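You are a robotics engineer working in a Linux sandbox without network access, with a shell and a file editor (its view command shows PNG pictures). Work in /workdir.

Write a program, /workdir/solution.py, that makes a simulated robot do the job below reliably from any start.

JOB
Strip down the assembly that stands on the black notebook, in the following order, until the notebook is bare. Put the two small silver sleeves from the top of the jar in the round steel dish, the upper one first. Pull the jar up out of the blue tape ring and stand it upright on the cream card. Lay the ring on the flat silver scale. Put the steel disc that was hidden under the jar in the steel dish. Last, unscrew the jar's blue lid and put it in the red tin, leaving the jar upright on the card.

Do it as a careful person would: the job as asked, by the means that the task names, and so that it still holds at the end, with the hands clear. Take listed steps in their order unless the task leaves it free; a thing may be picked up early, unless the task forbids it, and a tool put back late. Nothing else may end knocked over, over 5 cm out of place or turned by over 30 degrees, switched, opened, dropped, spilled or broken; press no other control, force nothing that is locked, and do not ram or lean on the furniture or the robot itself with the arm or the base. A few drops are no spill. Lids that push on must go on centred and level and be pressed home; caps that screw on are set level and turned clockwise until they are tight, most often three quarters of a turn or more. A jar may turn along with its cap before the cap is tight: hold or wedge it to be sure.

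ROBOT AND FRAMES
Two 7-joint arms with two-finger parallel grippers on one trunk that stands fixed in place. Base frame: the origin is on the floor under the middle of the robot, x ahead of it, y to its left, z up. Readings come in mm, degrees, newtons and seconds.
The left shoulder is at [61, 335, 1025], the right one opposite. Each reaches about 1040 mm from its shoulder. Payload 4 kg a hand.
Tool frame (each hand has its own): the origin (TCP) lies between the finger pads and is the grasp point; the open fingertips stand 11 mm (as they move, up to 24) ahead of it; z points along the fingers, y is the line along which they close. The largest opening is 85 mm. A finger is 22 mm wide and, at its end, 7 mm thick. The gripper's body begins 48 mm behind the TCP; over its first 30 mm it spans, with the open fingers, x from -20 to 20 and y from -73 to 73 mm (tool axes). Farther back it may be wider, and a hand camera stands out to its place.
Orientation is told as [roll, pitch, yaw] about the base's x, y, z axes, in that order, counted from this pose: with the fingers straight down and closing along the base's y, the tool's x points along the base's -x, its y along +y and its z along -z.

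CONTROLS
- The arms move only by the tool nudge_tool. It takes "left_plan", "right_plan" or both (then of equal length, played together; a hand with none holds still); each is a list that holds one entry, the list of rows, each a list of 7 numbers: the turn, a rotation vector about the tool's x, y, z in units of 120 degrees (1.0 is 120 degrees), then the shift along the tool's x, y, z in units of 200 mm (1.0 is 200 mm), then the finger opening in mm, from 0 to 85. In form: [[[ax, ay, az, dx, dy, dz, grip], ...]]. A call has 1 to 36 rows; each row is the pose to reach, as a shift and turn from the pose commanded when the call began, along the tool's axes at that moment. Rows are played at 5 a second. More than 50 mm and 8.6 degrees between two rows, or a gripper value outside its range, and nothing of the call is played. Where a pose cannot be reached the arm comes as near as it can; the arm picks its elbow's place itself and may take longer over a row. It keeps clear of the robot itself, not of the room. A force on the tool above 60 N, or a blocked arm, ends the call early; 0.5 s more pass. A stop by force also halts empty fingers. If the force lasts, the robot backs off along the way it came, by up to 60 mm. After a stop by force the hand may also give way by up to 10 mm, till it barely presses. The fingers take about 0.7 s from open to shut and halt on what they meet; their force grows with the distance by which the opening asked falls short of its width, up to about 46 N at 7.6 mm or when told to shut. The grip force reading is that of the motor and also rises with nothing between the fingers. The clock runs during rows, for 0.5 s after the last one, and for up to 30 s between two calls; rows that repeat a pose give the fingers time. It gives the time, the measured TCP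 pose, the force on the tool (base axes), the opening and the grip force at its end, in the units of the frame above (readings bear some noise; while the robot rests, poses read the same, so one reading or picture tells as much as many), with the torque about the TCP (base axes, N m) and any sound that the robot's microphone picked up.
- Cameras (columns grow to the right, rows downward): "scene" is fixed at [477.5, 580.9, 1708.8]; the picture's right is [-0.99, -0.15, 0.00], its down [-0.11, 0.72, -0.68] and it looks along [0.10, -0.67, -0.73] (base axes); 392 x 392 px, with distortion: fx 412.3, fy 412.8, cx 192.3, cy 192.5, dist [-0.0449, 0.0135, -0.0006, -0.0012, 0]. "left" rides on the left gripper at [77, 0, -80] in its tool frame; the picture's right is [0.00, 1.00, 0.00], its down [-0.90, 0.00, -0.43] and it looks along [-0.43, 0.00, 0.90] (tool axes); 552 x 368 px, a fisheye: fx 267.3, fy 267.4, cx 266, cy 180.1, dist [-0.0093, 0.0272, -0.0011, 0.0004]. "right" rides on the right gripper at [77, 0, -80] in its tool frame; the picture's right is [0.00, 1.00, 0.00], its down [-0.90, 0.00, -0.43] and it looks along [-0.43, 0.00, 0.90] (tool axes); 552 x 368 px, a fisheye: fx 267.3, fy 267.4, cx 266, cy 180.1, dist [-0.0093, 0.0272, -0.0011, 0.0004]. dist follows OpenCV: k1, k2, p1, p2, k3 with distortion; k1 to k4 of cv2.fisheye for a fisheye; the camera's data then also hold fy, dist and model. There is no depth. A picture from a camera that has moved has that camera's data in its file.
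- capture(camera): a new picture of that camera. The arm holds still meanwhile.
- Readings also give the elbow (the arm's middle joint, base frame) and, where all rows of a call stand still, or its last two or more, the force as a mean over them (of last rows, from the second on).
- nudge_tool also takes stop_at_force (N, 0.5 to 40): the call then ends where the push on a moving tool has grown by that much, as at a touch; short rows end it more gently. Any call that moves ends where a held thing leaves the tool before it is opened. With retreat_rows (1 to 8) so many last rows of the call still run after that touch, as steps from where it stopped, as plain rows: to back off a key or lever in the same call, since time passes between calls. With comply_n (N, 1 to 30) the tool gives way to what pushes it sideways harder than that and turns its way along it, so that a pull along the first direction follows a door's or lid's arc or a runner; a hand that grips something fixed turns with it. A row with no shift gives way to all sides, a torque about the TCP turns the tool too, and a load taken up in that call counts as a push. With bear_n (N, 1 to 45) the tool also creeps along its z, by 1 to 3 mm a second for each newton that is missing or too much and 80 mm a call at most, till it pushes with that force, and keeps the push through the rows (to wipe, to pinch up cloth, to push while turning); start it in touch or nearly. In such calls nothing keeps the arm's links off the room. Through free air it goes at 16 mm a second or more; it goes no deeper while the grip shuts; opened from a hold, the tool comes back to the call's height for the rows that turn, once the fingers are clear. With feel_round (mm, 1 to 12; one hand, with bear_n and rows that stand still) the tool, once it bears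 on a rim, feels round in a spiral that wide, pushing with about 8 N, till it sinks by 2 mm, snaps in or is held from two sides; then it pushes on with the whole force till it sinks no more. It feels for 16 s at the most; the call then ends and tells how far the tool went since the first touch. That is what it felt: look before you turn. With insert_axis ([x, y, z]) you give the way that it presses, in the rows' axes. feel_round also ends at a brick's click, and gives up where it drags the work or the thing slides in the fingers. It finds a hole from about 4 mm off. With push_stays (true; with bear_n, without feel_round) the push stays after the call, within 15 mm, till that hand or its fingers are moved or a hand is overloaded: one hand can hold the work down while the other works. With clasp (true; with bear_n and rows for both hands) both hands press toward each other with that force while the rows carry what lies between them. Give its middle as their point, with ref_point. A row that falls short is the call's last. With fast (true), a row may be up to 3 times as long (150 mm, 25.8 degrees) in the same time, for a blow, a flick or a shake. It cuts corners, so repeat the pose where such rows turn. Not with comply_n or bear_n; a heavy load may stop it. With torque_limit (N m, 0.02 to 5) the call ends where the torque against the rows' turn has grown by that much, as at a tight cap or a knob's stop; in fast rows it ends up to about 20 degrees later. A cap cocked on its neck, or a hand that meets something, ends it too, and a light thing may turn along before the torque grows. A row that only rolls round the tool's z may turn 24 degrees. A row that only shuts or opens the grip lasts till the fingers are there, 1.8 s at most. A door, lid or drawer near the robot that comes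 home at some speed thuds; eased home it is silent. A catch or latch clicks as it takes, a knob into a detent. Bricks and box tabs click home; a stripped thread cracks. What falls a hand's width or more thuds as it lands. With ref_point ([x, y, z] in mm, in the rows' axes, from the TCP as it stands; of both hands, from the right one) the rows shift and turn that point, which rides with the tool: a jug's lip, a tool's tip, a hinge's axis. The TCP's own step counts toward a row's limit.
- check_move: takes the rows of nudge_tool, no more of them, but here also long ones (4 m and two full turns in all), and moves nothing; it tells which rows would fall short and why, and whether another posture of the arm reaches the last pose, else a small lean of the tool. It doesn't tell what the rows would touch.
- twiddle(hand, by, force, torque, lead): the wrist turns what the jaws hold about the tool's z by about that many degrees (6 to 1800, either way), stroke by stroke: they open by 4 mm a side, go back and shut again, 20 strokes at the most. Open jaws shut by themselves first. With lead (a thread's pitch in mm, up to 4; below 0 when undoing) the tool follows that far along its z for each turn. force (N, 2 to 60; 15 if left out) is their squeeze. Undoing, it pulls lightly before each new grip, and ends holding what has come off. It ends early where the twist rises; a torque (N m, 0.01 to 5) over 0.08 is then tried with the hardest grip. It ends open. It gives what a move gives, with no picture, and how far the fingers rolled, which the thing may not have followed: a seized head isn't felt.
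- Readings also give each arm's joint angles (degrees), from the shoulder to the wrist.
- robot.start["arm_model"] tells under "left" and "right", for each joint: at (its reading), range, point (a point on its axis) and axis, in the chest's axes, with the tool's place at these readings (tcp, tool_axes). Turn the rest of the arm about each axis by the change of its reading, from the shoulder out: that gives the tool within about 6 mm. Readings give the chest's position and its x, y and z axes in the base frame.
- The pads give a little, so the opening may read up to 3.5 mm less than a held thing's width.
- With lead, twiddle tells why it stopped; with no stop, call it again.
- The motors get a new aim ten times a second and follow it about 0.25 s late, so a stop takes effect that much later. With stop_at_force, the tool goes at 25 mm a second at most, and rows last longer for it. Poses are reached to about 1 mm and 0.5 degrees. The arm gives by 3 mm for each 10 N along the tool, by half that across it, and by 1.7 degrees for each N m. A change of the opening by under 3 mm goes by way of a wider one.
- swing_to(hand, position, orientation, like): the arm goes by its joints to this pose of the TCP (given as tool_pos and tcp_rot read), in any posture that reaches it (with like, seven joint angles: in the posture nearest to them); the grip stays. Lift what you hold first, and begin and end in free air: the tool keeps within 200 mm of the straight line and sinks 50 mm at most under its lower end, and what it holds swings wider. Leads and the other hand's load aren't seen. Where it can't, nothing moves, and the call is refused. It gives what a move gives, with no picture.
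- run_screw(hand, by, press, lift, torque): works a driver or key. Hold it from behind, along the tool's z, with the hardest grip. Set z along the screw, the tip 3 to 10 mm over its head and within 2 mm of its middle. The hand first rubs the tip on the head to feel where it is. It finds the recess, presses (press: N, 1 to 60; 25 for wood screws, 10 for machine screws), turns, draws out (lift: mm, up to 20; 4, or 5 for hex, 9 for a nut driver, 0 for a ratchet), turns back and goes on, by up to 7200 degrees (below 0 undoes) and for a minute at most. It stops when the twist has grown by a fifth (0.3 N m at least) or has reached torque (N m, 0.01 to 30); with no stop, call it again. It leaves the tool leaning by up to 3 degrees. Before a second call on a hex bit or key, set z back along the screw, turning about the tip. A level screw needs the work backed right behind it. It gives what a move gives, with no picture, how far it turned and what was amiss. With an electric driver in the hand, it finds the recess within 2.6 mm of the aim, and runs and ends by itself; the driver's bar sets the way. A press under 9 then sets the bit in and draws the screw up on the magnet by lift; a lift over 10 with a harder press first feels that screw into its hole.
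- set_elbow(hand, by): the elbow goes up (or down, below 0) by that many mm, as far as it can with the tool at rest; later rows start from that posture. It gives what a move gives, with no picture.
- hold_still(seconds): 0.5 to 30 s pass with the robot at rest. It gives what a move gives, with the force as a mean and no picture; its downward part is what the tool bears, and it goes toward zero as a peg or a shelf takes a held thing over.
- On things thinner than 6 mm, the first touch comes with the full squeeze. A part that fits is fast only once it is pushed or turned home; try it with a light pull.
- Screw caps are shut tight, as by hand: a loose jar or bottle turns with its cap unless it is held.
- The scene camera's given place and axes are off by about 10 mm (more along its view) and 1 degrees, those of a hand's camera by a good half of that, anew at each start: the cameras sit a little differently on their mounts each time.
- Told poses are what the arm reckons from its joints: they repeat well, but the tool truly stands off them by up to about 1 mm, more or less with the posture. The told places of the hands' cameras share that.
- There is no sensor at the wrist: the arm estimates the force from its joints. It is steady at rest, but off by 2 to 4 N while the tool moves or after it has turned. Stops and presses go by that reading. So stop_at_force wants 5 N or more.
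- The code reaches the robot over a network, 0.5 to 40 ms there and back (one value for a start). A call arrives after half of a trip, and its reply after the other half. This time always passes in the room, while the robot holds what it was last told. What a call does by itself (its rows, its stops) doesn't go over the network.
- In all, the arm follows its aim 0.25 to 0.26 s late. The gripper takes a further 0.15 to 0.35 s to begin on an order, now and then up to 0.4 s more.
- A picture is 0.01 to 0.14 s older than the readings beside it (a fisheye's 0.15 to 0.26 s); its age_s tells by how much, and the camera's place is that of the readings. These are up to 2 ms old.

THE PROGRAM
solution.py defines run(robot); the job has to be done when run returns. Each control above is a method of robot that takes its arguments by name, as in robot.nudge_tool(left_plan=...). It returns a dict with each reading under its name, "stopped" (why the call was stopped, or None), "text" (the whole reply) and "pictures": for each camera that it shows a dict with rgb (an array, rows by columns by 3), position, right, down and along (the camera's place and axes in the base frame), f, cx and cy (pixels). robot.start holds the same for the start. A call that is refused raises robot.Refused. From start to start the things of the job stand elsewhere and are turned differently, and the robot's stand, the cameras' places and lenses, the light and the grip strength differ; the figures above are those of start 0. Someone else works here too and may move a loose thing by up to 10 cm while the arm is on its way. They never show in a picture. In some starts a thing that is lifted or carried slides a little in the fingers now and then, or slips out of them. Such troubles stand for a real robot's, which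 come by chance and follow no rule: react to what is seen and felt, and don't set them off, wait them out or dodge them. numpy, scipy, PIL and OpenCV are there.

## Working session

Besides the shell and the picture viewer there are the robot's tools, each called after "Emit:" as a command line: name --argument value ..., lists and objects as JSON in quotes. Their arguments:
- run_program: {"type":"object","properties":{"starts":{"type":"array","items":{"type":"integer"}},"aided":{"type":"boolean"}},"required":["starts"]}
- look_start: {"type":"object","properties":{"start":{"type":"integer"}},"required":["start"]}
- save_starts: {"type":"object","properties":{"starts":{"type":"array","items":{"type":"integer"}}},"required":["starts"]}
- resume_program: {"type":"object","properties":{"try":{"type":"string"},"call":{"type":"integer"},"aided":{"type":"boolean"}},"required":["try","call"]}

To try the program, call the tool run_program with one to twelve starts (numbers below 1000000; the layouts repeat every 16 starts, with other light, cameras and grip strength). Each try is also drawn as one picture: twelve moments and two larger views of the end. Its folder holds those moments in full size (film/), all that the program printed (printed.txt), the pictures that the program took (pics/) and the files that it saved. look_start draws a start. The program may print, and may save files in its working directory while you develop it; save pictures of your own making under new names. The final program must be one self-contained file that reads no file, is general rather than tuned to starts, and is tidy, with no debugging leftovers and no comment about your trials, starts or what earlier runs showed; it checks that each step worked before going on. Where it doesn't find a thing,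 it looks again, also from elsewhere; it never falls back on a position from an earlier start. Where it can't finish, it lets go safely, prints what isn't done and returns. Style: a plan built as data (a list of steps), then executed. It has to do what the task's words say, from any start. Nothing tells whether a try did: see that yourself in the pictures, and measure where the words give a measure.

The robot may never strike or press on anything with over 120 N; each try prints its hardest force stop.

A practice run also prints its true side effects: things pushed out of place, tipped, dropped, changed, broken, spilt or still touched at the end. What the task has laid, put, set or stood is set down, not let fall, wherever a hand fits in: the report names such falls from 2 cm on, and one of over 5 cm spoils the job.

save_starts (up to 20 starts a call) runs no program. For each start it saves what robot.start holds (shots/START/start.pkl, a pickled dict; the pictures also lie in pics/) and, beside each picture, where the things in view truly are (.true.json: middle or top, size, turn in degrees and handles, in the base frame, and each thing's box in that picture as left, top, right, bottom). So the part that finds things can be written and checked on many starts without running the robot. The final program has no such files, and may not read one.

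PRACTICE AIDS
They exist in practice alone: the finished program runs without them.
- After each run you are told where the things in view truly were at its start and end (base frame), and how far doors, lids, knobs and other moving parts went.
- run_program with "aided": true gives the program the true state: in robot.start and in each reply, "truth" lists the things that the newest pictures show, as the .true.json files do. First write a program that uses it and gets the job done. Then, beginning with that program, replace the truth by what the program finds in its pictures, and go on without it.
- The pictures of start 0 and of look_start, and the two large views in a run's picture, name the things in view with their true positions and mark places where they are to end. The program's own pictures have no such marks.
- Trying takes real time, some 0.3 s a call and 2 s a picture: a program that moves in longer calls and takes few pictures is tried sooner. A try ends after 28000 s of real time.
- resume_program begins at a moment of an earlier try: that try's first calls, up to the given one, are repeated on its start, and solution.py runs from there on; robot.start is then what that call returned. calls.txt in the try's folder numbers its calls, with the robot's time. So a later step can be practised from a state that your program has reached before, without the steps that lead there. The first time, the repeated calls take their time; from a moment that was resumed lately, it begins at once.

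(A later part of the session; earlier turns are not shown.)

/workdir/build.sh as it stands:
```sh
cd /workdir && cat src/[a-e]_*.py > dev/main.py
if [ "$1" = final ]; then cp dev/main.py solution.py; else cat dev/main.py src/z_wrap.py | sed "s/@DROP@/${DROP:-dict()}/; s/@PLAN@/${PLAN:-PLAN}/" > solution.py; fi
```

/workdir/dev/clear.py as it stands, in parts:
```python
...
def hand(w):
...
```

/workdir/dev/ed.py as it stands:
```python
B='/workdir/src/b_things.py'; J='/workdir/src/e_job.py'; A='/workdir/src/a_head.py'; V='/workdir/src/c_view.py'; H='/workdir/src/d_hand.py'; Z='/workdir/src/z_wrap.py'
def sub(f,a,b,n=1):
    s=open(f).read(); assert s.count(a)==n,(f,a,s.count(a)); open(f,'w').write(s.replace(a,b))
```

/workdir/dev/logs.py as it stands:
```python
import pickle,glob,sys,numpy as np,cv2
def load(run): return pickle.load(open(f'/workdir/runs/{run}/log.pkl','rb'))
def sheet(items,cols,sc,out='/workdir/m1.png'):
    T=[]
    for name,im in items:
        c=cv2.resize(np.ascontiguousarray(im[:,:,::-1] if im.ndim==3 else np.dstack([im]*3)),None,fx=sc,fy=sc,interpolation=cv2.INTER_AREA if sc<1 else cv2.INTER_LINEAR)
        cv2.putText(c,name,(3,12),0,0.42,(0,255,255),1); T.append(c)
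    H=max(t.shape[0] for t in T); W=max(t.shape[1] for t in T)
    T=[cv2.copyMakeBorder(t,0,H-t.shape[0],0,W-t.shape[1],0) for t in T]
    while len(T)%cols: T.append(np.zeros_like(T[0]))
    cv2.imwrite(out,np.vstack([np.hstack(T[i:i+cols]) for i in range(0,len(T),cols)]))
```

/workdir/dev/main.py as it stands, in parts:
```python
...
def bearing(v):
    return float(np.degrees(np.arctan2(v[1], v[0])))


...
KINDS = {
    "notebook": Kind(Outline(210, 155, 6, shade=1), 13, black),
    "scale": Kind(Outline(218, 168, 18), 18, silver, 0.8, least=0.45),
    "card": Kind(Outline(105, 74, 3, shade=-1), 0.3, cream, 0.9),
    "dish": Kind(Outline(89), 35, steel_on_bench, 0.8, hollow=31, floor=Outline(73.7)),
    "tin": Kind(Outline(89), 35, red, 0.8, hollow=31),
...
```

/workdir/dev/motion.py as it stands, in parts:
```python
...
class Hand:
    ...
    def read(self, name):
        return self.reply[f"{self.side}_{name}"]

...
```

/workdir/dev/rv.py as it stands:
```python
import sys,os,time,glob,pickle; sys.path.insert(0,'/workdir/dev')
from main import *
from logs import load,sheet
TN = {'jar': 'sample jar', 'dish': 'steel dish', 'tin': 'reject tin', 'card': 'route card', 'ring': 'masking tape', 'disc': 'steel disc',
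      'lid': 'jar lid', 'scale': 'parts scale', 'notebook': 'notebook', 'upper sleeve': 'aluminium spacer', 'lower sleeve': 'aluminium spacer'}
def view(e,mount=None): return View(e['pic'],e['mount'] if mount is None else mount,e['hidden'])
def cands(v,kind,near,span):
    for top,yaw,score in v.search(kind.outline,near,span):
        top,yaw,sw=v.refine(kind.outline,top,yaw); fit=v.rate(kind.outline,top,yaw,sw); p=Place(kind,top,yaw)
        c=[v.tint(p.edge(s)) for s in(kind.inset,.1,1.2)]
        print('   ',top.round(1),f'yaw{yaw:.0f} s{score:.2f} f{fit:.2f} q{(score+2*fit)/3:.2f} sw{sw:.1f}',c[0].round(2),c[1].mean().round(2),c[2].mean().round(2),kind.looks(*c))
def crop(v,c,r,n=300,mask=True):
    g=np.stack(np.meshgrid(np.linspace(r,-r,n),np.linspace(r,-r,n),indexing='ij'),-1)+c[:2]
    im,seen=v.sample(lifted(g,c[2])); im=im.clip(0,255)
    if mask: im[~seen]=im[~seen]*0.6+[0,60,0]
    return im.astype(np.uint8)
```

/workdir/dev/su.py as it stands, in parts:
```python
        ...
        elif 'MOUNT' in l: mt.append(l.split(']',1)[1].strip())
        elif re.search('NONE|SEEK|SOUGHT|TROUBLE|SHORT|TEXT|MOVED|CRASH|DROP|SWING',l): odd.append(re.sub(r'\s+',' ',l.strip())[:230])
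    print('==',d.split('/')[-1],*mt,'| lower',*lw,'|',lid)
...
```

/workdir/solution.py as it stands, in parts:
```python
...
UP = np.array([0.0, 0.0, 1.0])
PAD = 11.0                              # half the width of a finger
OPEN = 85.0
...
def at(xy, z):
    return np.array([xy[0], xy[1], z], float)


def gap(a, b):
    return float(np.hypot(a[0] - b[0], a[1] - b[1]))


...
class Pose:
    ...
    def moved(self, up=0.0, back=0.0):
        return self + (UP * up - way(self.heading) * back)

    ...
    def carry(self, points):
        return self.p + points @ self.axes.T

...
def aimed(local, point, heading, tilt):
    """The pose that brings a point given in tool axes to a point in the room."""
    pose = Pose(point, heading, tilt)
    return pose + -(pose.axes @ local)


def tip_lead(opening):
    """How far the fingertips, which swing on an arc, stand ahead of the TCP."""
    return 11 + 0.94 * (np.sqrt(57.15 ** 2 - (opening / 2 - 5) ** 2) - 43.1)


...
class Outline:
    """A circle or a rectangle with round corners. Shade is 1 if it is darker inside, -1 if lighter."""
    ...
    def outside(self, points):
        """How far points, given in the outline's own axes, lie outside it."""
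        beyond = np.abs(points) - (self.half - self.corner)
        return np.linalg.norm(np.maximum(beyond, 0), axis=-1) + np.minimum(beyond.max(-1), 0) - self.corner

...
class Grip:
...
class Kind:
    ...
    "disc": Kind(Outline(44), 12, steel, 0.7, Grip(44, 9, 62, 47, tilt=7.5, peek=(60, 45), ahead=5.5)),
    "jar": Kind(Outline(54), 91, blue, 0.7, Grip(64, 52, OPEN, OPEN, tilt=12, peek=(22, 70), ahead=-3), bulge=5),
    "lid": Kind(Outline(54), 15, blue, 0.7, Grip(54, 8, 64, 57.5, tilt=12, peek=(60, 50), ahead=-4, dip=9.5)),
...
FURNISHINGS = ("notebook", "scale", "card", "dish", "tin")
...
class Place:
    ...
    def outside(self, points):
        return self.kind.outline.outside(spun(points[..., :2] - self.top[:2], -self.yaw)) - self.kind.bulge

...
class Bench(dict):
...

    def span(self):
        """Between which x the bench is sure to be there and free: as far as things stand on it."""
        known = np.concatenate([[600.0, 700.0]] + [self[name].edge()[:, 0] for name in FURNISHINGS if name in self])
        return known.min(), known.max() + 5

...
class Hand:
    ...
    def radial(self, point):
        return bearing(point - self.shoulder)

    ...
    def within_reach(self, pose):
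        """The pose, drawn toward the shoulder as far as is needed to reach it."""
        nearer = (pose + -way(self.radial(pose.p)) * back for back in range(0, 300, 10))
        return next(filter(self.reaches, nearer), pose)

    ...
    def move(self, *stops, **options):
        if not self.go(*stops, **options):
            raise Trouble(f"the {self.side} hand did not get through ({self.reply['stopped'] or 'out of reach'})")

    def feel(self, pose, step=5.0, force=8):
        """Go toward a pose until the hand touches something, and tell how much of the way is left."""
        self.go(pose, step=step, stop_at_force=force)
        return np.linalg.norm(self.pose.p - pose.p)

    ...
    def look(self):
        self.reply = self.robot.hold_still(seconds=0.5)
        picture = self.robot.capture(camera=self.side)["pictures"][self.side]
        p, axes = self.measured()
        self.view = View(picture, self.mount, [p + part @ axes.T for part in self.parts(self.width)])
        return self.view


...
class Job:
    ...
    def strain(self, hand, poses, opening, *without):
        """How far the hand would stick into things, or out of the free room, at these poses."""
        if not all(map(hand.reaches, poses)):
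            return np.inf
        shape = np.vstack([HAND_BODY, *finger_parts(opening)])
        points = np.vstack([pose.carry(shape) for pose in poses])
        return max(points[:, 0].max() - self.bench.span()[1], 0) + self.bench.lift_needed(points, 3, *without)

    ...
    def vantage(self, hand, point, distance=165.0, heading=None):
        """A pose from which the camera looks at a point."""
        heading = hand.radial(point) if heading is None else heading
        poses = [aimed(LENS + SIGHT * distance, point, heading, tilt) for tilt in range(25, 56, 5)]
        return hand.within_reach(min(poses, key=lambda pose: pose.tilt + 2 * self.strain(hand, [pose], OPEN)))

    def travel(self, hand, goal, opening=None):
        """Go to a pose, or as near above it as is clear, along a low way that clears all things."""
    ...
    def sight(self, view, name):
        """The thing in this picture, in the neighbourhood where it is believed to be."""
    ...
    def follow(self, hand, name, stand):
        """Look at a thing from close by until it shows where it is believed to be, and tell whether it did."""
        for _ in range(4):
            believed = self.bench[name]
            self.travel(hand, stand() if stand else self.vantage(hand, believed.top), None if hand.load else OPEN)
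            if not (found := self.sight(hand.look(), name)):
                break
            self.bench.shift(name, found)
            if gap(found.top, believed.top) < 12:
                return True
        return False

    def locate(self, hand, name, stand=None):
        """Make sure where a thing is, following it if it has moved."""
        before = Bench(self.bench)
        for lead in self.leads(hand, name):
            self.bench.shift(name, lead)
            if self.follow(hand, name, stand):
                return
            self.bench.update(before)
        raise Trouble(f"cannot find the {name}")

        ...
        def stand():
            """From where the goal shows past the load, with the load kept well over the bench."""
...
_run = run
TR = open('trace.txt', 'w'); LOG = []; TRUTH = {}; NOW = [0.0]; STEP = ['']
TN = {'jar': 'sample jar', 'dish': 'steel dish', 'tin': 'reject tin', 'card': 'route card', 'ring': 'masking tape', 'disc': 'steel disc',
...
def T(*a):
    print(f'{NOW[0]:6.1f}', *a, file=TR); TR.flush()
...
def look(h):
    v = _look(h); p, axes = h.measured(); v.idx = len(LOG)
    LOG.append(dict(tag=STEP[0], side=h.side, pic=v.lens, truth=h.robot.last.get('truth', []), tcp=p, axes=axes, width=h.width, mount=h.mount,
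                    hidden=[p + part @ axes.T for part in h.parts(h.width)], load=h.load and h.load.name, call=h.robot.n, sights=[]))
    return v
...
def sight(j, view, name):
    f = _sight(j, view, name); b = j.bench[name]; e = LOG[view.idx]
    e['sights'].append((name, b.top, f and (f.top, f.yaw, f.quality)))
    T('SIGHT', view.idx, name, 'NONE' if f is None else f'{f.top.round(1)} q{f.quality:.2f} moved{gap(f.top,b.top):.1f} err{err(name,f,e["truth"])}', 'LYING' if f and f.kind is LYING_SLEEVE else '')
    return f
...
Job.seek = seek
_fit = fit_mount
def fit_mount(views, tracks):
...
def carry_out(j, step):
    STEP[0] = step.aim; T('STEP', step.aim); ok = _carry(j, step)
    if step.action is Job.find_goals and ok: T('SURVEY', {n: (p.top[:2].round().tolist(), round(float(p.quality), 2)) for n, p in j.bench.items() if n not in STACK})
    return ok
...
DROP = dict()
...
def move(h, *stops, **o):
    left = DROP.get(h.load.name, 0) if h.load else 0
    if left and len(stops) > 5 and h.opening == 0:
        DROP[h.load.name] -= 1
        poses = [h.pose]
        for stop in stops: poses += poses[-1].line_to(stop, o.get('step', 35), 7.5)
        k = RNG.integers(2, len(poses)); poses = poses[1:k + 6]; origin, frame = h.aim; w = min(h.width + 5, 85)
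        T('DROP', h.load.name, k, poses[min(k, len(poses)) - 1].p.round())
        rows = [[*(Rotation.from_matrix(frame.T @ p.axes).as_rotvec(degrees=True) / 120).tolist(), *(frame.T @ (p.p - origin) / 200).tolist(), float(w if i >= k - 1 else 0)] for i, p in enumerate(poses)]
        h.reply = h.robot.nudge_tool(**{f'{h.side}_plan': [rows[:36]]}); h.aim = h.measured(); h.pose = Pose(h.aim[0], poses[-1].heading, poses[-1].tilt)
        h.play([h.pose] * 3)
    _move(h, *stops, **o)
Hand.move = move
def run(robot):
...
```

```bash
cd /workdir; python3 dev/su.py 020 | cut -c1-260; grep -B8 -A8 "TROUBLE" runs/020_start105/trace.txt | cut -c1-200;  grep -B6 -A3 "TROUBLE" runs/020_start112/trace.txt | cut -c1-200
```

```text
== 020_start100 0.11 [6] 0.15 [6, 6] 0.16 [6] 0.11 [6, 6] | lower -0.4 -0.3 -0.2 0.5 -0.1 | lid q0.95 [-0.5  0.   0. ]
    8.7 SWING left [600.3, 399.1, 1149.4] [13.7, 13.3, 31.4, 80.0, -15.5, 63.1, 19.2]
    moved disc#34:66.3
== 020_start103 0.19 [6] 0.14 [6, 6] 0.17 [6] 0.15 [6, 6] | lower 0.5 -0.5 1.1 5.5 -0.0 | lid q0.95 [-0.  -0.1  0. ]
   big scale#33:[-2.9, -0.3, 0.0]
    11.3 SWING left [600.6, 399.8, 1149.4] [13.4, 13.2, 31.3, 80.1, -15.8, 63.0, 20.0]
== 020_start104 0.12 [6] 0.2 [6, 6] 0.13 [6] 0.07 [6, 6] | lower -0.2 -0.2 -0.1 1.6 0.9 | lid q0.90 [-0.  0.  0.]
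   low scale#37:0.58
    9.4 SWING left [599.3, 399.4, 1150.4] [13.0, 13.1, 30.8, 79.9, -15.5, 63.3, 19.6]
    209.0 SIGHT 28 jar NONE
    213.0 SEEK 29 jar 3.7s [([605, 99, 1016], 0.87, False), ([605, 99, 1016], 0.87, False), ([605, 99, 1016], 0.87, False)] true [([604.0, 100.0, 969.0], 0)]
    220.2 SIGHT 30 jar NONE
    224.8 SEEK 31 jar 3.9s [] true [([604.0, 100.0, 969.0], 0)]
    231.6 SEEK 32 jar 3.4s [] true [([604.0, 100.0, 969.0], 0)]
    231.6 TROUBLE Trouble('cannot find the jar')
    moved ring#38:5.8
== 020_start105 0.1 [6] 0.16 [6, 6] 0.21 [6] 0.18 [6, 6] | lower -0.6 0.4 0.3 1.4 1.4 | lid q0.94 [-0.9 -1.   0. ]
    274.0 TROUBLE Trouble('the left hand closed to 0 mm, not 44 mm')
    274.9 TEXT 168 nudge_tool ['stopped in row 2 (left hand): the held thing left the tool; the commanded pose is now the measured one'] stopped in row 2 (left hand): the held thing left the tool; the commanded pose is now the measure
    274.9 #168 l n5 [701.8 52.6 997.3] h-24 t8 o0 -> [700.3, 51.5, 943.5] F[0.2, -0.2, 1.3] w0.0 q[31, 55, 26, 39, -22, 81, 9] SHORT stopped in row 2 (left hand): the held thing left the tool; the commanded pose is now the
    278.7 SEEK 35 disc 2.0s [([654, 88, 925], 0.96, False), ([654, 88, 925], 0.96, False), ([561, 227, 936], 0.45, False)] true [([653.0, 88.0, 919.0], 0)]
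== 020_start107 0.16 [6] 0.11 [6, 6] 0.13 [6] 0.16 [6, 6] | lower -0.9 -0.3 0.9 0.4 -0.8 | lid q0.94 [ 0.3 -1.2  0. ]
    moved dish#21:6.2
    moved ring#33:5.2
== 020_start108 0.29 [6] 0.2 [6, 6] 0.2 [6] 0.1 [6, 6] | lower -0.8 -0.4 0.7 0.8 0.2 | lid q0.92 [0.9 0.2 0. ]
   big upper#20:[1.1, 2.4, 0.0] dish#21:[0.2, 2.6, 0.0] dish#22:[0.2, 2.5, 0.0] upper#22:[-0.2, 2.6, 0.0] dish#23:[-0.3, 2.6, 0.0] upper#23:[-0.4, 2.3, 0.0] lower#24:[1.1, 2.1, 0.0] dish#25:[0.3, 3.0, 0.0] dish#26:[-0.1, 2.8, 0.0] upper#26:[1.1, 3.3, 0.0]
    8.3 SWING left [600.1, 400.2, 1150.2] [13.8, 13.3, 31.7, 79.8, -15.5, 63.4, 19.2]
== 020_start109 0.15 [6] 0.12 [6, 6] 0.16 [6] 0.19 [6, 6] | lower -0.1 -0.3 0.1 0.7 0.4 | lid q0.92 [ 1.2 -1.2  0. ]
== 020_start110 0.19 [6] 0.18 [6, 6] 0.29 [6] 0.19 [6, 6] | lower -0.1 -0.8 0.6 0.8 0.7 | lid q0.89 [0.3 0.4 0. ]
   big upper#20:[-0.2, 2.3, 0.0] upper#22:[-1.3, 2.0, 0.0] upper#27:[-1.3, 1.9, 0.0] lower#27:[-1.7, 1.8, 0.0] dish#36:[-1.4, 1.7, 0.0]
== 020_start111 0.11 [6] 0.14 [6, 6] 0.19 [6] 0.17 [6, 6] | lower -0.5 -0.8 0.8 0.2 0.3 | lid q0.92 [ 0.9 -0.2  0. ]
   big jar#28:[2.2, 0.3, 0.0]
    9.1 SWING left [599.2, 401.1, 1150.7] [12.9, 13.2, 30.7, 79.7, -15.3, 63.5, 19.4]
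== 020_start112 0.11 [6] 0.13 [6, 6] 0.19 [6] 0.18 [6, 6] | lower -0.2 -0.5 0.0 7.4 0.7 | lid q0.94 [-0.3  0.2  0. ]
    14.8 SWING right [600.2, -399.7, 1149.9] [13.0, 13.0, 30.7, 80.3, -15.6, 62.8, 19.8]
    280.1 TROUBLE Trouble('the left hand closed to 0 mm, not 44 mm')
    281.0 TEXT 171 nudge_tool ['stopped in row 3 (left hand): the held thing left the tool; the commanded pose is now the measured one'] stopped in row 3 (left hand): the held thing left the tool; the commanded pose is now the measure
    281.0 #171 l n5 [663.4 -1.9 997.3] h-29 t8 o0 -> [662.7, -1.4, 943.9] F[-1.8, -1.0, -2.0] w0.0 q[34, 53, 17, 42, -14, 79, 6] SHORT stopped in row 3 (left hand): the held thing left the tool; the commanded pose is now the
    284.7 MOVED notebook [670. -6. 906.] [676. 5. 906.]
    284.7 SEEK 35 disc 2.2s [([619, 24, 925], 0.99, False), ([619, 24, 925], 0.99, False), ([635, 213, 936], 0.52, False)] true [([617.0, 24.0, 919.0], 0)]
 261.6 SIGHT 33 ring [ 722.3 -309.8  943. ] q0.93 moved4.3 err[-0.7 -0.8  0. ] 
 261.6 STEP put the disc in the dish
 264.1 #161 r n7 [ 600. -400. 1150.] h0 t27 o85 -> [599.2, -400.3, 1149.7] F[-0.5, 0.5, -1.6] w85.2 q[8, 13, 24, 80, -13, 62, 18] 
 267.6 #162 l n15 [677.1  63.1 984.5] h-24 t25 o85 -> [675.4, 62.7, 983.0] F[-0.7, 0.2, -0.9] w84.9 q[41, 38, 32, 74, -28, 50, 20] 
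 268.7 SIGHT 34 disc [709.4  49.2 925. ] q0.98 moved0.9 err[ 0.4 -0.8  0. ] 
 271.1 #165 l n5 [701.8  52.6 960.3] h-24 t8 o62 -> [700.6, 52.4, 959.7] F[1.5, -0.3, -1.6] w62.0 q[30, 56, 26, 35, -22, 85, 8] 
 272.6 #166 l n5 [701.8  52.6 937.3] h-24 t8 o62 -> [700.8, 52.4, 936.8] F[-0.6, 0.1, 1.5] w62.0 q[31, 56, 26, 39, -22, 81, 9] 
 274.0 #167 l n2 [701.8  52.6 937.3] h-24 t8 o0 -> [701.0, 52.5, 938.1] F[-0.7, 1.6, 2.7] w0.0 q[31, 56, 26, 40, -22, 80, 9] 
 274.0 TROUBLE Trouble('the left hand closed to 0 mm, not 44 mm')
 274.9 TEXT 168 nudge_tool ['stopped in row 2 (left hand): the held thing left the tool; the commanded pose is now the measured one'] stopped in row 2 (left hand): the held thing left the tool; the co
 274.9 #168 l n5 [701.8  52.6 997.3] h-24 t8 o0 -> [700.3, 51.5, 943.5] F[0.2, -0.2, 1.3] w0.0 q[31, 55, 26, 39, -22, 81, 9] SHORT stopped in row 2 (left hand): the held thing left the tool; the comma
 277.6 #169 l n11 [ 600.  150. 1150.] h0 t27 o85 -> [601.1, 150.1, 1148.6] F[-1.2, 0.0, 1.1] w85.2 q[50, 19, 40, 74, -6, 65, -14] 
 278.7 SEEK 35 disc 2.0s [([654, 88, 925], 0.96, False), ([654, 88, 925], 0.96, False), ([561, 227, 936], 0.45, False)] true [([653.0, 88.0, 919.0], 0)]
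 282.8 #172 l n8 [622.2 101.7 984.5] h-23 t25 o85 -> [622.3, 102.1, 983.9] F[-0.9, -0.3, 1.2] w85.2 q[39, 28, 26, 89, -21, 42, 17] 
 283.8 SIGHT 36 disc [653.8  87.7 925. ] q0.98 moved0.8 err[ 0.8 -0.3  0. ] 
 285.9 #175 l n5 [646.1  90.9 960.3] h-23 t8 o62 -> [645.8, 91.1, 959.4] F[-1.0, -0.3, 1.5] w62.0 q[34, 44, 26, 60, -20, 73, 12] 
 287.5 #176 l n5 [646.1  90.9 937.3] h-23 t8 o62 -> [646.1, 91.8, 936.6] F[0.6, -0.8, 0.5] w62.0 q[34, 45, 26, 62, -20, 69, 12] 
 270.1 #164 r n5 [ 600. -400. 1150.] h0 t27 o85 -> [599.3, -400.6, 1149.7] F[-0.4, -0.1, 0.0] w85.2 q[-3, 12, 10, 80, -9, 62, 14] 
 274.0 #165 l n17 [639.   11.1 984.5] h-29 t25 o85 -> [638.2, 10.6, 983.5] F[0.3, 1.2, -0.9] w85.2 q[42, 35, 24, 77, -21, 47, 15] 
 275.0 SIGHT 34 disc [670.6  -5.9 925. ] q0.98 moved1.7 err[0.6 0.1 0. ] 
 277.1 #168 l n5 [663.4  -1.9 960.3] h-29 t8 o62 -> [663.5, -1.9, 959.7] F[0.5, 2.1, 1.2] w62.5 q[34, 53, 17, 40, -14, 81, 6] 
 278.7 #169 l n5 [663.4  -1.9 937.3] h-29 t8 o62 -> [663.1, -2.3, 937.4] F[-0.4, 1.1, -1.2] w62.5 q[34, 53, 17, 44, -14, 77, 7] 
 280.1 #170 l n2 [663.4  -1.9 937.3] h-29 t8 o0 -> [663.3, -0.7, 939.0] F[-1.3, -0.1, 0.0] w0.0 q[34, 53, 17, 43, -14, 78, 7] 
 280.1 TROUBLE Trouble('the left hand closed to 0 mm, not 44 mm')
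 281.0 TEXT 171 nudge_tool ['stopped in row 3 (left hand): the held thing left the tool; the commanded pose is now the measured one'] stopped in row 3 (left hand): the held thing left the tool; the co
 281.0 #171 l n5 [663.4  -1.9 997.3] h-29 t8 o0 -> [662.7, -1.4, 943.9] F[-1.8, -1.0, -2.0] w0.0 q[34, 53, 17, 42, -14, 79, 6] SHORT stopped in row 3 (left hand): the held thing left the tool; the com
 283.7 #172 l n11 [ 600.  150. 1150.] h0 t27 o85 -> [600.3, 148.8, 1150.7] F[-0.7, 0.2, -2.9] w85.2 q[44, 18, 28, 74, 0, 65, -18] 
```

```bash
cd /workdir && cat > dev/mv.py <<'E'
import sys; sys.path.insert(0,'/workdir/dev')
from rv import *
for d in sys.argv[2:]:
    L=load(d); last=None; print('==',d)
    for i,e in enumerate(L):
        c=[t for t in e['truth'] if t['name']==TN[sys.argv[1]]]
        if c:
            p=c[0]['centre']
            if last is None or np.linalg.norm(np.subtract(p,last))>3: print('  ',i,'call',e['call'],e['tag'],p,'turn',c[0].get('turn_deg',c[0].get('turn')),'tcp',e['tcp'].round(),'h',round(bearing(e['axes'][:,0])), 'dir',last and round(bearing(np.subtract(p,last))), 'prev', j if last else '')
            last=p; j=i
E
python3 dev/mv.py disc 020_start100 020_start105 020_start112 016_start82 014_start68 016_start85; python3 -c "
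import sys; sys.path.insert(0,'/workdir/dev')
from rv import *
print(load('020_start112')[34]['truth'][0])"; sed -n '/STEP lay the ring/,/STEP unscrew/p' runs/020_start100/trace.txt | cut -c1-170
```

```text
== 020_start100
   0 call 6 find the assembly [569.0, 100.0, 919.0] turn None tcp [ 599.  150. 1152.] h 0 dir None prev 
   34 call 165 put the disc in the dish [503.0, 106.0, 919.0] turn None tcp [537. 114. 984.] h -24 dir 175 prev 33
   36 call 175 put the disc in the dish [602.0, 399.0, 972.0] turn None tcp [591. 398. 989.] h 6 dir 71 prev 35
   37 call 185 put the disc in the dish [649.0, 403.0, 910.0] turn None tcp [613. 398. 975.] h 7 dir 5 prev 36
== 020_start105
   0 call 5 find the assembly [709.0, 50.0, 919.0] turn None tcp [ 599.  150. 1150.] h 0 dir None prev 
   35 call 171 put the disc in the dish [653.0, 88.0, 919.0] turn None tcp [ 601.  150. 1148.] h 0 dir 146 prev 34
   37 call 181 put the disc in the dish [552.0, 232.0, 971.0] turn None tcp [542. 233. 989.] h -10 dir 125 prev 36
   38 call 191 put the disc in the dish [596.0, 224.0, 910.0] turn None tcp [563. 230. 975.] h -12 dir -10 prev 37
== 020_start112
   0 call 6 find the assembly [670.0, -6.0, 919.0] turn None tcp [ 600.  150. 1149.] h 0 dir None prev 
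   35 call 174 put the disc in the dish [617.0, 24.0, 919.0] turn None tcp [ 600.  149. 1150.] h 0 dir 150 prev 34
   37 call 184 put the disc in the dish [626.0, 217.0, 971.0] turn None tcp [616. 219. 989.] h -11 dir 87 prev 36
   38 call 194 put the disc in the dish [670.0, 208.0, 910.0] turn None tcp [638. 215. 976.] h -12 dir -12 prev 37
== 016_start82
   0 call 5 find the assembly [663.0, 150.0, 919.0] turn None tcp [ 600.  150. 1150.] h 0 dir None prev 
   36 call 179 put the disc in the dish [710.0, 112.0, 919.0] turn None tcp [631. 160. 985.] h -17 dir -39 prev 35
   40 call 204 put the disc in the dish [680.0, 308.0, 906.0] turn None tcp [ 600.  420. 1130.] h 0 dir 99 prev 39
   42 call 217 put the disc in the dish [657.0, 383.0, 906.0] turn None tcp [ 600.  420. 1129.] h 0 dir 107 prev 41
   44 call 227 put the disc in the dish [644.0, 524.0, 970.0] turn None tcp [634. 520. 989.] h 20 dir 95 prev 43
   45 call 237 put the disc in the dish [686.0, 541.0, 910.0] turn None tcp [654. 530. 975.] h 18 dir 22 prev 44
== 014_start68
   0 call 5 find the assembly [569.0, 100.0, 919.0] turn None tcp [ 600.  150. 1150.] h 0 dir None prev 
   33 call 167 put the disc in the dish [582.0, 210.0, 906.0] turn None tcp [560. 334. 972.] h 0 dir 83 prev 32
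   35 call 177 put the disc in the dish [603.0, 398.0, 969.0] turn None tcp [592. 397. 989.] h 7 dir 84 prev 34
   36 call 187 put the disc in the dish [647.0, 403.0, 910.0] turn None tcp [613. 399. 975.] h 7 dir 6 prev 35
== 016_start85
   0 call 5 find the assembly [670.0, 175.0, 919.0] turn None tcp [ 600.  150. 1150.] h 0 dir None prev 
   37 call 187 put the disc in the dish [713.0, 313.0, 906.0] turn None tcp [ 600.  419. 1129.] h 0 dir 73 prev 36
   44 call 219 put the disc in the dish [780.0, 528.0, 969.0] turn None tcp [768. 524. 990.] h 17 dir 73 prev 43
   45 call 229 put the disc in the dish [823.0, 540.0, 910.0] turn None tcp [790. 532. 976.] h 15 dir 16 prev 44
{'name': 'aluminium spacer', 'centre': [635.0, 203.0, 914.0], 'size': [22.0, 22.0, 20.0], 'yaw': -66.0, 'tilt': 0, 'foot_top_z': [904.0, 924.0]}
 234.0 STEP lay the ring on the scale
 237.0 #142 r n8 [542.3  77.5 997.5] h41 t25 o85 -> [542.2, 77.8, 997.1] F[-0.5, -2.0, 0.9] w85.1 q[42, 30, 4, 82, -4, 44, 3] 
 238.0 SIGHT 31 ring [568.9 100.  938. ] q0.91 moved0.6 err[-0.1  0.   0. ] 
 239.8 #145 r n4 [531.7 130.7 974.6] h41 t20 o30 -> [531.8, 130.9, 974.9] F[-0.4, -1.6, 0.4] w30.4 q[49, 37, 7, 70, -4, 53, -2] 
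 241.7 #146 r n7 [531.7 130.7 942.6] h41 t20 o30 -> [532.2, 131.0, 943.2] F[1.6, -0.4, 1.6] w30.4 q[48, 39, 7, 74, -4, 48, -1] 
 243.2 #147 r n2 [531.7 130.7 942.6] h41 t20 o0 -> [532.2, 130.7, 943.1] F[0.9, -0.2, 1.4] w17.9 q[48, 39, 6, 74, -4, 48, -1] 
 244.3 #148 r n3 [531.7 130.7 958.6] h41 t20 o0 -> [532.0, 130.4, 958.3] F[0.7, 0.3, -2.4] w17.9 q[48, 38, 6, 72, -4, 50, -1] 
 248.2 #149 r n17 [ 518.2 -221.5 1007.6] h8 t20 o0 -> [517.9, -221.8, 1007.4] F[0.7, 0.9, -0.7] w17.9 q[30, 12, 18, 105, -2, 44, -3] 
 249.3 SIGHT 32 scale [ 569.  -259.4  918. ] q0.78 moved0.6 err[-0.   0.6  0. ] 
 251.3 #152 r n5 [ 572.1 -213.5  961.6] h8 t20 o0 -> [571.9, -213.3, 960.8] F[0.7, -0.4, -1.3] w17.9 q[27, 21, 18, 101, -9, 39, 3] 
 252.0 #153 r n1 [ 572.1 -213.5  955.6] h8 t20 o0 -> [572.1, -213.5, 955.2] F[-0.2, 0.7, -1.1] w17.9 q[27, 22, 18, 102, -9, 38, 3] 
 255.4 #155 r n19 [ 572.1 -213.5  927.6] h8 t20 o0 -> [571.9, -213.7, 948.1] F[-1.3, 0.4, 0.8] w17.9 q[26, 22, 18, 102, -10, 37, 3] touch stopped in row 8 (right hand): t
 255.4 LOWER 0.5
 256.9 #156 r n2 [ 571.9 -213.7  948.1] h8 t20 o30 -> [571.9, -213.6, 948.2] F[-1.0, 0.3, 1.3] w30.1 q[27, 22, 18, 102, -9, 36, 3] 
 258.2 #157 r n4 [ 571.9 -213.7  971.7] h8 t20 o30 -> [572.0, -213.5, 971.8] F[0.7, -0.3, 0.8] w30.1 q[28, 21, 18, 100, -8, 40, 2] 
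 259.3 #158 r n3 [ 571.9 -213.7  996.7] h8 t20 o30 -> [571.8, -213.8, 996.8] F[0.2, 0.1, 1.0] w30.1 q[28, 19, 19, 97, -7, 45, 1] 
 261.0 #159 r n6 [ 553.7 -264.1 1092.1] h8 t25 o85 -> [553.7, -264.6, 1092.1] F[0.8, -0.2, 0.6] w85.1 q[24, 8, 20, 95, -5, 53, 6] 
 262.0 SIGHT 33 scale [ 569.6 -259.6  918. ] q0.78 moved0.7 err[0.6 0.4 0. ] 
 262.0 SIGHT 33 ring [ 583.2 -257.7  943. ] q0.94 moved4.8 err[0.2 0.3 0. ] 
 262.0 STEP put the disc in the dish
 264.7 #162 r n8 [ 600. -400. 1150.] h0 t27 o85 -> [600.2, -399.7, 1149.9] F[0.4, -1.9, -0.5] w85.1 q[9, 13, 26, 80, -13, 63, 18] 
 268.1 #163 l n14 [537.6 114.4 984.5] h-25 t25 o85 -> [537.3, 114.0, 983.8] F[0.5, 0.3, -0.2] w85.1 q[26, 17, 2, 104, -2, 34, 2] 
 269.1 SIGHT 34 disc [502.9 106.2 925. ] q0.98 moved66.3 err[-0.1  0.2  0. ] 
 270.8 #166 l n5 [472.3 122.  984.5] h-27 t25 o85 -> [472.6, 122.2, 984.2] F[1.2, -0.3, -2.1] w85.1 q[27, 10, 1, 114, -1, 31, 2] 
 271.8 SIGHT 35 disc [502.5 106.5 925. ] q0.98 moved0.5 err[-0.5  0.5  0. ] 
 274.6 #169 l n5 [495.1 110.3 960.3] h-27 t8 o62 -> [494.8, 110.2, 959.7] F[0.4, -0.1, -2.3] w62.4 q[27, 23, 1, 94, -1, 55, 1] 
 276.1 #170 l n5 [495.1 110.3 937.3] h-27 t8 o62 -> [495.1, 110.2, 936.6] F[1.1, -1.3, 0.2] w62.4 q[27, 25, 1, 96, -1, 51, 1] 
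 278.1 #171 l n2 [495.1 110.3 937.3] h-27 t8 o0 -> [495.0, 110.2, 937.0] F[0.7, -1.7, 0.5] w44.0 q[27, 25, 1, 96, 0, 51, 1] 
 279.2 #172 l n3 [495.1 110.3 953.3] h-27 t8 o0 -> [495.2, 110.0, 953.8] F[1.4, -0.1, -1.3] w44.0 q[27, 24, 1, 94, 0, 54, 1] 
 282.4 #173 l n13 [591.3 396.8 989.2] h6 t15 o0 -> [591.0, 398.2, 989.3] F[0.8, 0.1, -1.8] w43.5 q[2, 23, 14, 90, -8, 52, 8] 
 283.4 SIGHT 36 dish [636.3 401.5 935. ] q0.84 moved0.8 err[ 0.3 -0.5  0. ] 
 285.0 #176 l n4 [639.4 401.8 974.3] h6 t8 o0 -> [639.9, 401.7, 973.9] F[-0.4, 1.9, -2.6] w43.5 q[0, 35, 14, 71, -9, 67, 7] 
 287.0 #177 l n7 [639.4 401.8 936.3] h6 t8 o0 -> [639.2, 401.9, 935.5] F[0.0, -1.5, -0.5] w43.5 q[0, 37, 13, 75, -10, 61, 8] 
 290.8 #179 l n19 [639.4 401.8 908.3] h6 t8 o0 -> [640.0, 401.9, 928.2] F[2.0, 0.2, 0.1] w43.5 q[0, 38, 13, 76, -9, 60, 8] touch stopped in row 10 (left hand): the force 
 290.8 LOWER -0.1
 291.7 #180 l n2 [640.  401.9 928.2] h6 t8 o47 -> [640.0, 401.9, 928.1] F[1.1, -0.3, -0.9] w46.7 q[0, 38, 13, 76, -9, 60, 8] 
 292.6 #181 l n2 [640.  401.9 941.6] h6 t8 o47 -> [639.2, 401.7, 941.7] F[1.9, 0.1, -2.4] w46.7 q[0, 37, 13, 75, -10, 62, 8] 
 293.7 #182 l n3 [640.  401.9 966.6] h6 t8 o47 -> [639.4, 402.3, 966.3] F[2.1, -1.3, -1.2] w46.7 q[0, 36, 13, 72, -9, 66, 7] 
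 295.3 #183 l n5 [613.5 398.6 975.5] h7 t25 o85 -> [613.3, 398.1, 975.0] F[2.8, -0.4, -0.6] w85.1 q[2, 22, 12, 100, -10, 34, 9] 
 296.3 SIGHT 37 dish [635.8 401.7 935. ] q0.85 moved0.5 err[-0.2 -0.3  0. ] 
 296.3 SIGHT 37 upper sleeve [614.6 387.1 924. ] q0.84 moved0.2 err[-0.4  0.1  0. ] 
 296.3 SIGHT 37 lower sleeve [611.3 411.1 924. ] q0.78 moved0.2 err[-0.7  0.1  0. ] 
 296.3 SIGHT 37 disc [648.1 403.  916. ] q0.89 moved0.9 err[-0.9  0.   0. ] 
 296.3 STEP unscrew the lid
```

```bash
cd /workdir && sed -n '/STEP stand the jar/,/LOWER/p' runs/020_start104/trace.txt | cut -c1-170; cat dev/show.py | head -20; python3 - <<'E'
import sys; sys.path.insert(0,'/workdir/dev')
from rv import *
L=load('020_start104')
for i in (28,30,33):
    v=view(L[i]); print(i, v.white); cands(v,KINDS['jar'],np.array([604,100,1016.]),12)
E
python3 dev/show.py 020_start104:28,30,33,37
```

```text
 198.9 STEP stand the jar on the card
 203.7 #121 l n9 [ 600.  400. 1150.] h0 t27 o85 -> [600.3, 399.8, 1150.5] F[0.9, 0.1, -1.1] w85.1 q[12, 13, 29, 80, -14, 63, 19] 
 208.0 #122 r n19 [ 577.4   78.2 1075.5] h39 t25 o85 -> [576.1, 78.4, 1075.3] F[-0.6, 1.5, 0.8] w85.1 q[34, 31, -7, 65, 5, 60, -2] 
 209.0 SIGHT 28 jar NONE 
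 212.0 #125 r n11 [ 600. -150. 1150.] h0 t27 o85 -> [599.2, -150.5, 1149.8] F[-1.0, 1.7, 0.9] w85.1 q[28, 17, 6, 74, 9, 65, -24] 
 213.0 SEEK 29 jar 3.7s [([605, 99, 1016], 0.87, False), ([605, 99, 1016], 0.87, False), ([605, 99, 1016], 0.87, False)] true [([604.0, 100.0, 969.0], 0)]
 219.2 #128 r n10 [ 578.4   62.  1075.5] h38 t25 o85 -> [577.5, 63.0, 1075.0] F[-0.1, 0.8, 3.2] w85.1 q[33, 30, -7, 67, 5, 59, -2] 
 220.2 SIGHT 30 jar NONE 
 223.8 #131 r n14 [ 570. -280. 1130.] h0 t27 o85 -> [569.2, -280.3, 1130.1] F[-0.4, 1.2, 1.6] w85.1 q[12, 8, 6, 89, 2, 57, -8] 
 224.8 SEEK 31 jar 3.9s [] true [([604.0, 100.0, 969.0], 0)]
 230.6 #134 r n7 [ 600. -420. 1130.] h0 t27 o85 -> [599.4, -420.1, 1129.8] F[-0.4, 0.4, 1.4] w85.1 q[-5, 13, 11, 82, -11, 59, 18] 
 231.6 SEEK 32 jar 3.4s [] true [([604.0, 100.0, 969.0], 0)]
 231.6 TROUBLE Trouble('cannot find the jar')
 239.2 #137 r n19 [ 577.4   78.2 1075.5] h39 t25 o85 -> [577.4, 78.8, 1074.4] F[-1.1, -0.2, 1.6] w85.1 q[36, 31, -4, 64, 2, 60, -1] 
 240.2 SIGHT 33 jar [ 604.7   99.8 1016. ] q0.63 moved0.5 err[ 0.7 -0.2  0. ] 
 242.3 #140 r n4 [ 604.1   99.4 1048.1] h39 t12 o85 -> [604.6, 99.6, 1048.3] F[-0.1, 1.2, 1.1] w85.1 q[38, 50, -3, 31, 2, 88, 0] 
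 245.6 #141 r n14 [604.1  99.4 982.1] h39 t12 o85 -> [604.2, 98.9, 981.4] F[-0.3, -1.7, 3.3] w85.1 q[37, 49, -3, 45, 3, 75, -1] 
 247.4 #142 r n2 [604.1  99.4 982.1] h39 t12 o0 -> [603.7, 99.4, 981.8] F[0.2, -1.6, 2.0] w62.8 q[37, 49, -3, 45, 2, 74, -1] 
 248.6 #143 r n3 [604.1  99.4 998.1] h39 t12 o0 -> [603.7, 99.3, 998.2] F[0.0, -0.2, -1.1] w62.8 q[37, 48, -3, 42, 2, 77, -1] 
 251.5 #144 r n12 [ 525.3 -130.3  979.3] h58 t15 o0 -> [525.0, -130.4, 978.6] F[0.0, 0.2, 0.6] w62.8 q[7, 23, -14, 93, -5, 53, 41] 
 252.5 SIGHT 34 card [564.2 -68.1 900.3] q0.92 moved1.7 err[ 0.2 -0.1  0.3] 
 255.4 #147 r n7 [563.6 -68.4 971.4] h28 t12 o0 -> [564.2, -68.7, 971.7] F[-0.1, -1.5, -0.1] w62.8 q[26, 30, -2, 81, 1, 56, 0] 
 256.2 #148 r n1 [563.6 -68.4 965.4] h28 t12 o0 -> [563.4, -69.4, 964.1] F[-0.2, 1.6, 0.3] w62.8 q[26, 30, -2, 82, 1, 55, 0] 
 259.8 #150 r n19 [563.6 -68.4 937.4] h28 t12 o0 -> [564.2, -68.0, 957.3] F[-0.6, -0.7, 0.2] w62.8 q[26, 31, -2, 83, 1, 54, 0] touch stopped in row 9 (right hand): the fo
 259.8 LOWER -0.1
import sys; sys.path.insert(0,'/workdir/dev')
import pickle,cv2,numpy as np
def show(items,out='/workdir/m1.png',cols=2,scale=1.0):
    ims=[]
    for run,i in items:
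        e=pickle.load(open(f'/workdir/runs/{run}/log.pkl','rb'))[i]
        im=np.ascontiguousarray(e['pic']['rgb']).copy()
        if scale!=1: im=cv2.resize(im,None,fx=scale,fy=scale,interpolation=cv2.INTER_CUBIC)
        cv2.putText(im,f'{run} #{i}',(5,15),0,0.5,(255,255,0),1); ims.append(im)
    while len(ims)%cols: ims.append(np.zeros_like(ims[0]))
    cv2.imwrite(out,np.vstack([np.hstack(ims[i:i+cols]) for i in range(0,len(ims),cols)])[...,::-1])
if __name__=='__main__':
    items=[]
    for a in sys.argv[1:]:
        r,idx=a.split(':'); items+=[(r,int(i)) for i in idx.split(',')]
    show(items,cols=2 if len(items)<=4 else 3)
28 [149. 143. 129.]
    [ 604.4  100.  1016. ] yaw-0 s0.51 f0.48 q0.49 sw-0.5 [0.45 0.58 0.97] 0.65 0.6 True
    [ 613.2  105.  1016. ] yaw-0 s0.31 f0.27 q0.28 sw0.2 [0.42 0.55 0.92] 0.63 0.49 True
    [ 603.9  110.8 1016. ] yaw-0 s0.29 f0.23 q0.25 sw-0.2 [0.46 0.58 0.95] 0.7 0.6 True
    [ 613.4   96.2 1016. ] yaw0 s0.28 f0.22 q0.24 sw-0.1 [0.37 0.51 0.91] 0.61 0.49 True
    [ 608.2   91.  1016. ] yaw-0 s0.28 f0.21 q0.23 sw-0.1 [0.4  0.53 0.93] 0.6 0.56 True
30 [134. 129. 117.]
    [ 605.2   99.1 1016. ] yaw0 s0.60 f0.52 q0.55 sw0.4 [0.51 0.63 1.01] 0.7 0.59 True
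    [ 612.4  101.6 1016. ] yaw0 s0.33 f0.26 q0.29 sw0.0 [0.46 0.58 0.98] 0.67 0.49 True
    [ 597.8  101.5 1016. ] yaw0 s0.31 f0.26 q0.28 sw0.3 [0.57 0.68 1.05] 0.81 0.58 True
    [ 615.4   95.  1016. ] yaw-0 s0.31 f0.22 q0.25 sw-0.3 [0.45 0.57 0.97] 0.65 0.52 True
    [ 594.4   94.4 1016. ] yaw0 s0.28 f0.22 q0.24 sw0.1 [0.49 0.6  0.95] 0.81 0.6 True
33 [152. 146. 132.]
    [ 604.6   99.9 1016. ] yaw-0 s0.67 f0.61 q0.63 sw-0.5 [0.46 0.59 0.97] 0.67 0.61 True
    [ 603.4  110.2 1016. ] yaw-0 s0.30 f0.27 q0.28 sw0.1 [0.46 0.59 0.95] 0.72 0.6 True
    [ 614.   105.6 1016. ] yaw-0 s0.30 f0.26 q0.27 sw-0.3 [0.42 0.55 0.91] 0.64 0.5 True
    [ 613.7   95.1 1016. ] yaw0 s0.29 f0.23 q0.25 sw-0.3 [0.41 0.53 0.91] 0.6 0.48 True
    [ 606.    90.2 1016. ] yaw0 s0.28 f0.26 q0.26 sw0.0 [0.41 0.53 0.92] 0.63 0.59 True
```

View /workdir/m1.png

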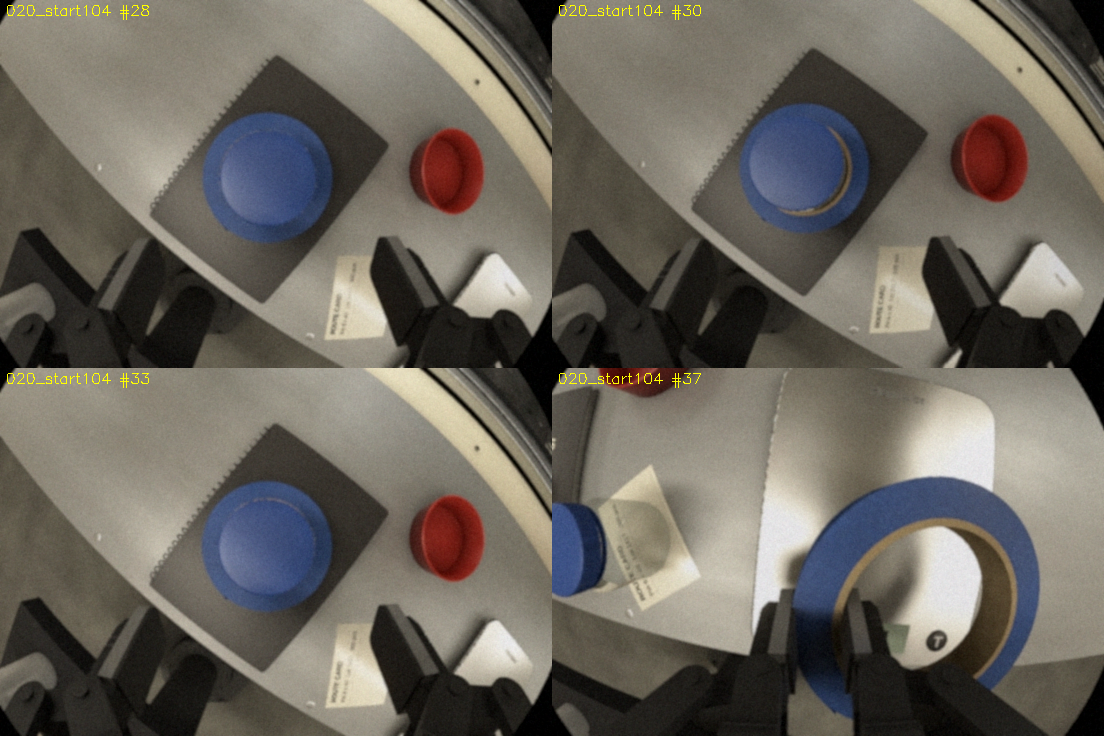

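```bash
cd /workdir && python3 - <<'E'
import sys; sys.path.insert(0,'dev')
from ed import *
sub(J,'''        for _ in range(4):
            believed = self.bench[name]
            self.travel(hand, stand() if stand else self.vantage(hand, believed.top), None if hand.load else OPEN)
            if not (found := self.sight(hand.look(), name)):
                break
            self.bench.shift(name, found)
            if gap(found.top, believed.top) < 12:
                return True
        return False
''','''        higher = 0
        for _ in range(5):
            believed, pose = self.bench[name], stand() if stand else self.vantage(hand, self.bench[name].top)
            self.travel(hand, hand.within_reach(pose.moved(up=higher)) if higher else pose, None if hand.load else OPEN)
            if found := self.sight(hand.look(), name):
                self.bench.shift(name, found)
                if gap(found.top, believed.top) < 12:
                    return True
            elif higher:
                break
            higher = 0 if found else 70
        return False

    def unprop(self, hand, name):
        """If a fallen thing leans on the edge of the notebook or the scale, push it off so that it lies flat."""
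        place, prop = self.bench[name], self.bench.prop(name)
        if hand.load or not prop:
            return
        radius = place.kind.outline.size
        out = max(map(way, range(0, 360, 10)), key=lambda out: prop.outside(place.top + out * 5))
        shift, behind = out * (radius + 8 - prop.outside(place.top)), at(place.top, prop.top[2] + 4) - out * (radius + 22)
        starts = [aimed([-PAD, 0, tip_lead(0)], behind, hand.radial(behind), tilt) for tilt in range(15, 46, 5)]
        start = min(starts, key=lambda pose: pose.tilt + 2 * self.strain(hand, [pose, pose + shift], 0, name))
        hand.opening = 0
        self.travel(hand, start.moved(up=45))
        hand.feel(start, force=6)
        hand.feel(hand.pose + shift + out * 14, force=10)
        hand.move(hand.pose + (UP * 45 - out * 10), step=12)
        self.bench[name] = replace(place, top=place.top + shift)
''')
sub(J,'''            self.bench.shift(name, lead)
            if self.follow''','''            self.bench.shift(name, lead)
            self.unprop(hand, name)
            if self.follow''')
sub(B,'''    def span(self):''','''    def prop(self, name):
        """The low furnishing on whose edge a flat thing would be leaning, if there is one."""
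        place = self[name]
        flat = name not in FURNISHINGS and place.kind.outline.size > place.kind.height
        return next((prop for prop in (self["notebook"], self["scale"]) if flat and place.base < prop.top[2] - 3
                     and prop.outside(place.top) < place.kind.outline.size - 4), None)

    def span(self):''')
sub(B,'''"jar": Kind(Outline(54), 91, blue, 0.7, Grip(64, 52, OPEN, OPEN, tilt=12, peek=(22, 70), ahead=-3), bulge=5),''','''"jar": Kind(Outline(54), 91, blue, 0.7, Grip(64, 52, OPEN, OPEN, tilt=12, peek=(22, 70), ahead=-3), bulge=5, least=0.5),''')
sub(Z,"_fit = fit_mount","""_unprop = Job.unprop
def unprop(j, hand, name):
    if j.bench.prop(name) and not hand.load: T('UNPROP', name, j.bench[name].top.round())
    _unprop(j, hand, name)
Job.unprop = unprop
_fit = fit_mount""")
sub('/workdir/dev/su.py',"CRASH|DROP","CRASH|UNPROP|DROP")
# dev: drop next to an edge
sub(Z,"k = RNG.integers(2, len(poses));","""k = RNG.integers(2, len(poses))
        if h.load.name in ('ring', 'disc', 'lid'):
            R = h.load.source.kind.outline.size; b = JOB[0].bench
            ks = [i for i in range(2, len(poses)) if any(-0.3 * R < b[n].outside(poses[i].carry(h.load.body).mean(0)) < 0.7 * R for n in ('notebook', 'scale'))]
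            k = RNG.choice(ks) if ks else k
            poses = poses[:k + 1] + [poses[k]] * 6; k += 2
        """)
sub(Z,"        \"\"\"\n".replace('"""\n','')+" poses = poses[1:k + 6]" if False else "         poses = poses[1:k + 6]","        poses = poses[1:k + 6]")
sub(Z,"    STEP[0] = step.aim;","    JOB[:] = [j]; STEP[0] = step.aim;")
sub(Z,"TR = open(","JOB = []; TR = open(")
E
grep -h "SIGHT.* jar " runs/02*/trace.txt runs/014*/trace.txt runs/018*/trace.txt | grep "1016" | grep -o "q[0-9.]*" | sort | tr '\n' ' '; DROP="{'ring':2,'disc':2,'lid':2}" sh build.sh; sed -n '/^def move/,/^Hand.move/p' solution.py | cut -c1-150;  python3 -c "import ast;ast.parse(open('solution.py').read())"
```

```text
q0.63 q0.63 q0.65 q0.68 q0.70 q0.70 q0.71 q0.71 q0.77 q0.78 q0.79 q0.80 q0.81 q0.82 q0.83 q0.83 q0.83 q0.83 q0.87 q0.88 q0.88 q0.89 def move(h, *stops, **o):
    left = DROP.get(h.load.name, 0) if h.load else 0
    if left and len(stops) > 5 and h.opening == 0:
        DROP[h.load.name] -= 1
        poses = [h.pose]
        for stop in stops: poses += poses[-1].line_to(stop, o.get('step', 35), 7.5)
        k = RNG.integers(2, len(poses))
        if h.load.name in ('ring', 'disc', 'lid'):
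            R = h.load.source.kind.outline.size; b = JOB[0].bench
            ks = [i for i in range(2, len(poses)) if any(-0.3 * R < b[n].outside(poses[i].carry(h.load.body).mean(0)) < 0.7 * R for n in ('notebook', 
            k = RNG.choice(ks) if ks else k
            poses = poses[:k + 1] + [poses[k]] * 6; k += 2
        poses = poses[1:k + 6]; origin, frame = h.aim; w = min(h.width + 5, 85)
        T('DROP', h.load.name, k, poses[min(k, len(poses)) - 1].p.round())
        rows = [[*(Rotation.from_matrix(frame.T @ p.axes).as_rotvec(degrees=True) / 120).tolist(), *(frame.T @ (p.p - origin) / 200).tolist(), float(w
        h.reply = h.robot.nudge_tool(**{f'{h.side}_plan': [rows[:36]]}); h.aim = h.measured(); h.pose = Pose(h.aim[0], poses[-1].heading, poses[-1].ti
        h.play([h.pose] * 3)
    _move(h, *stops, **o)
Hand.move = move
```

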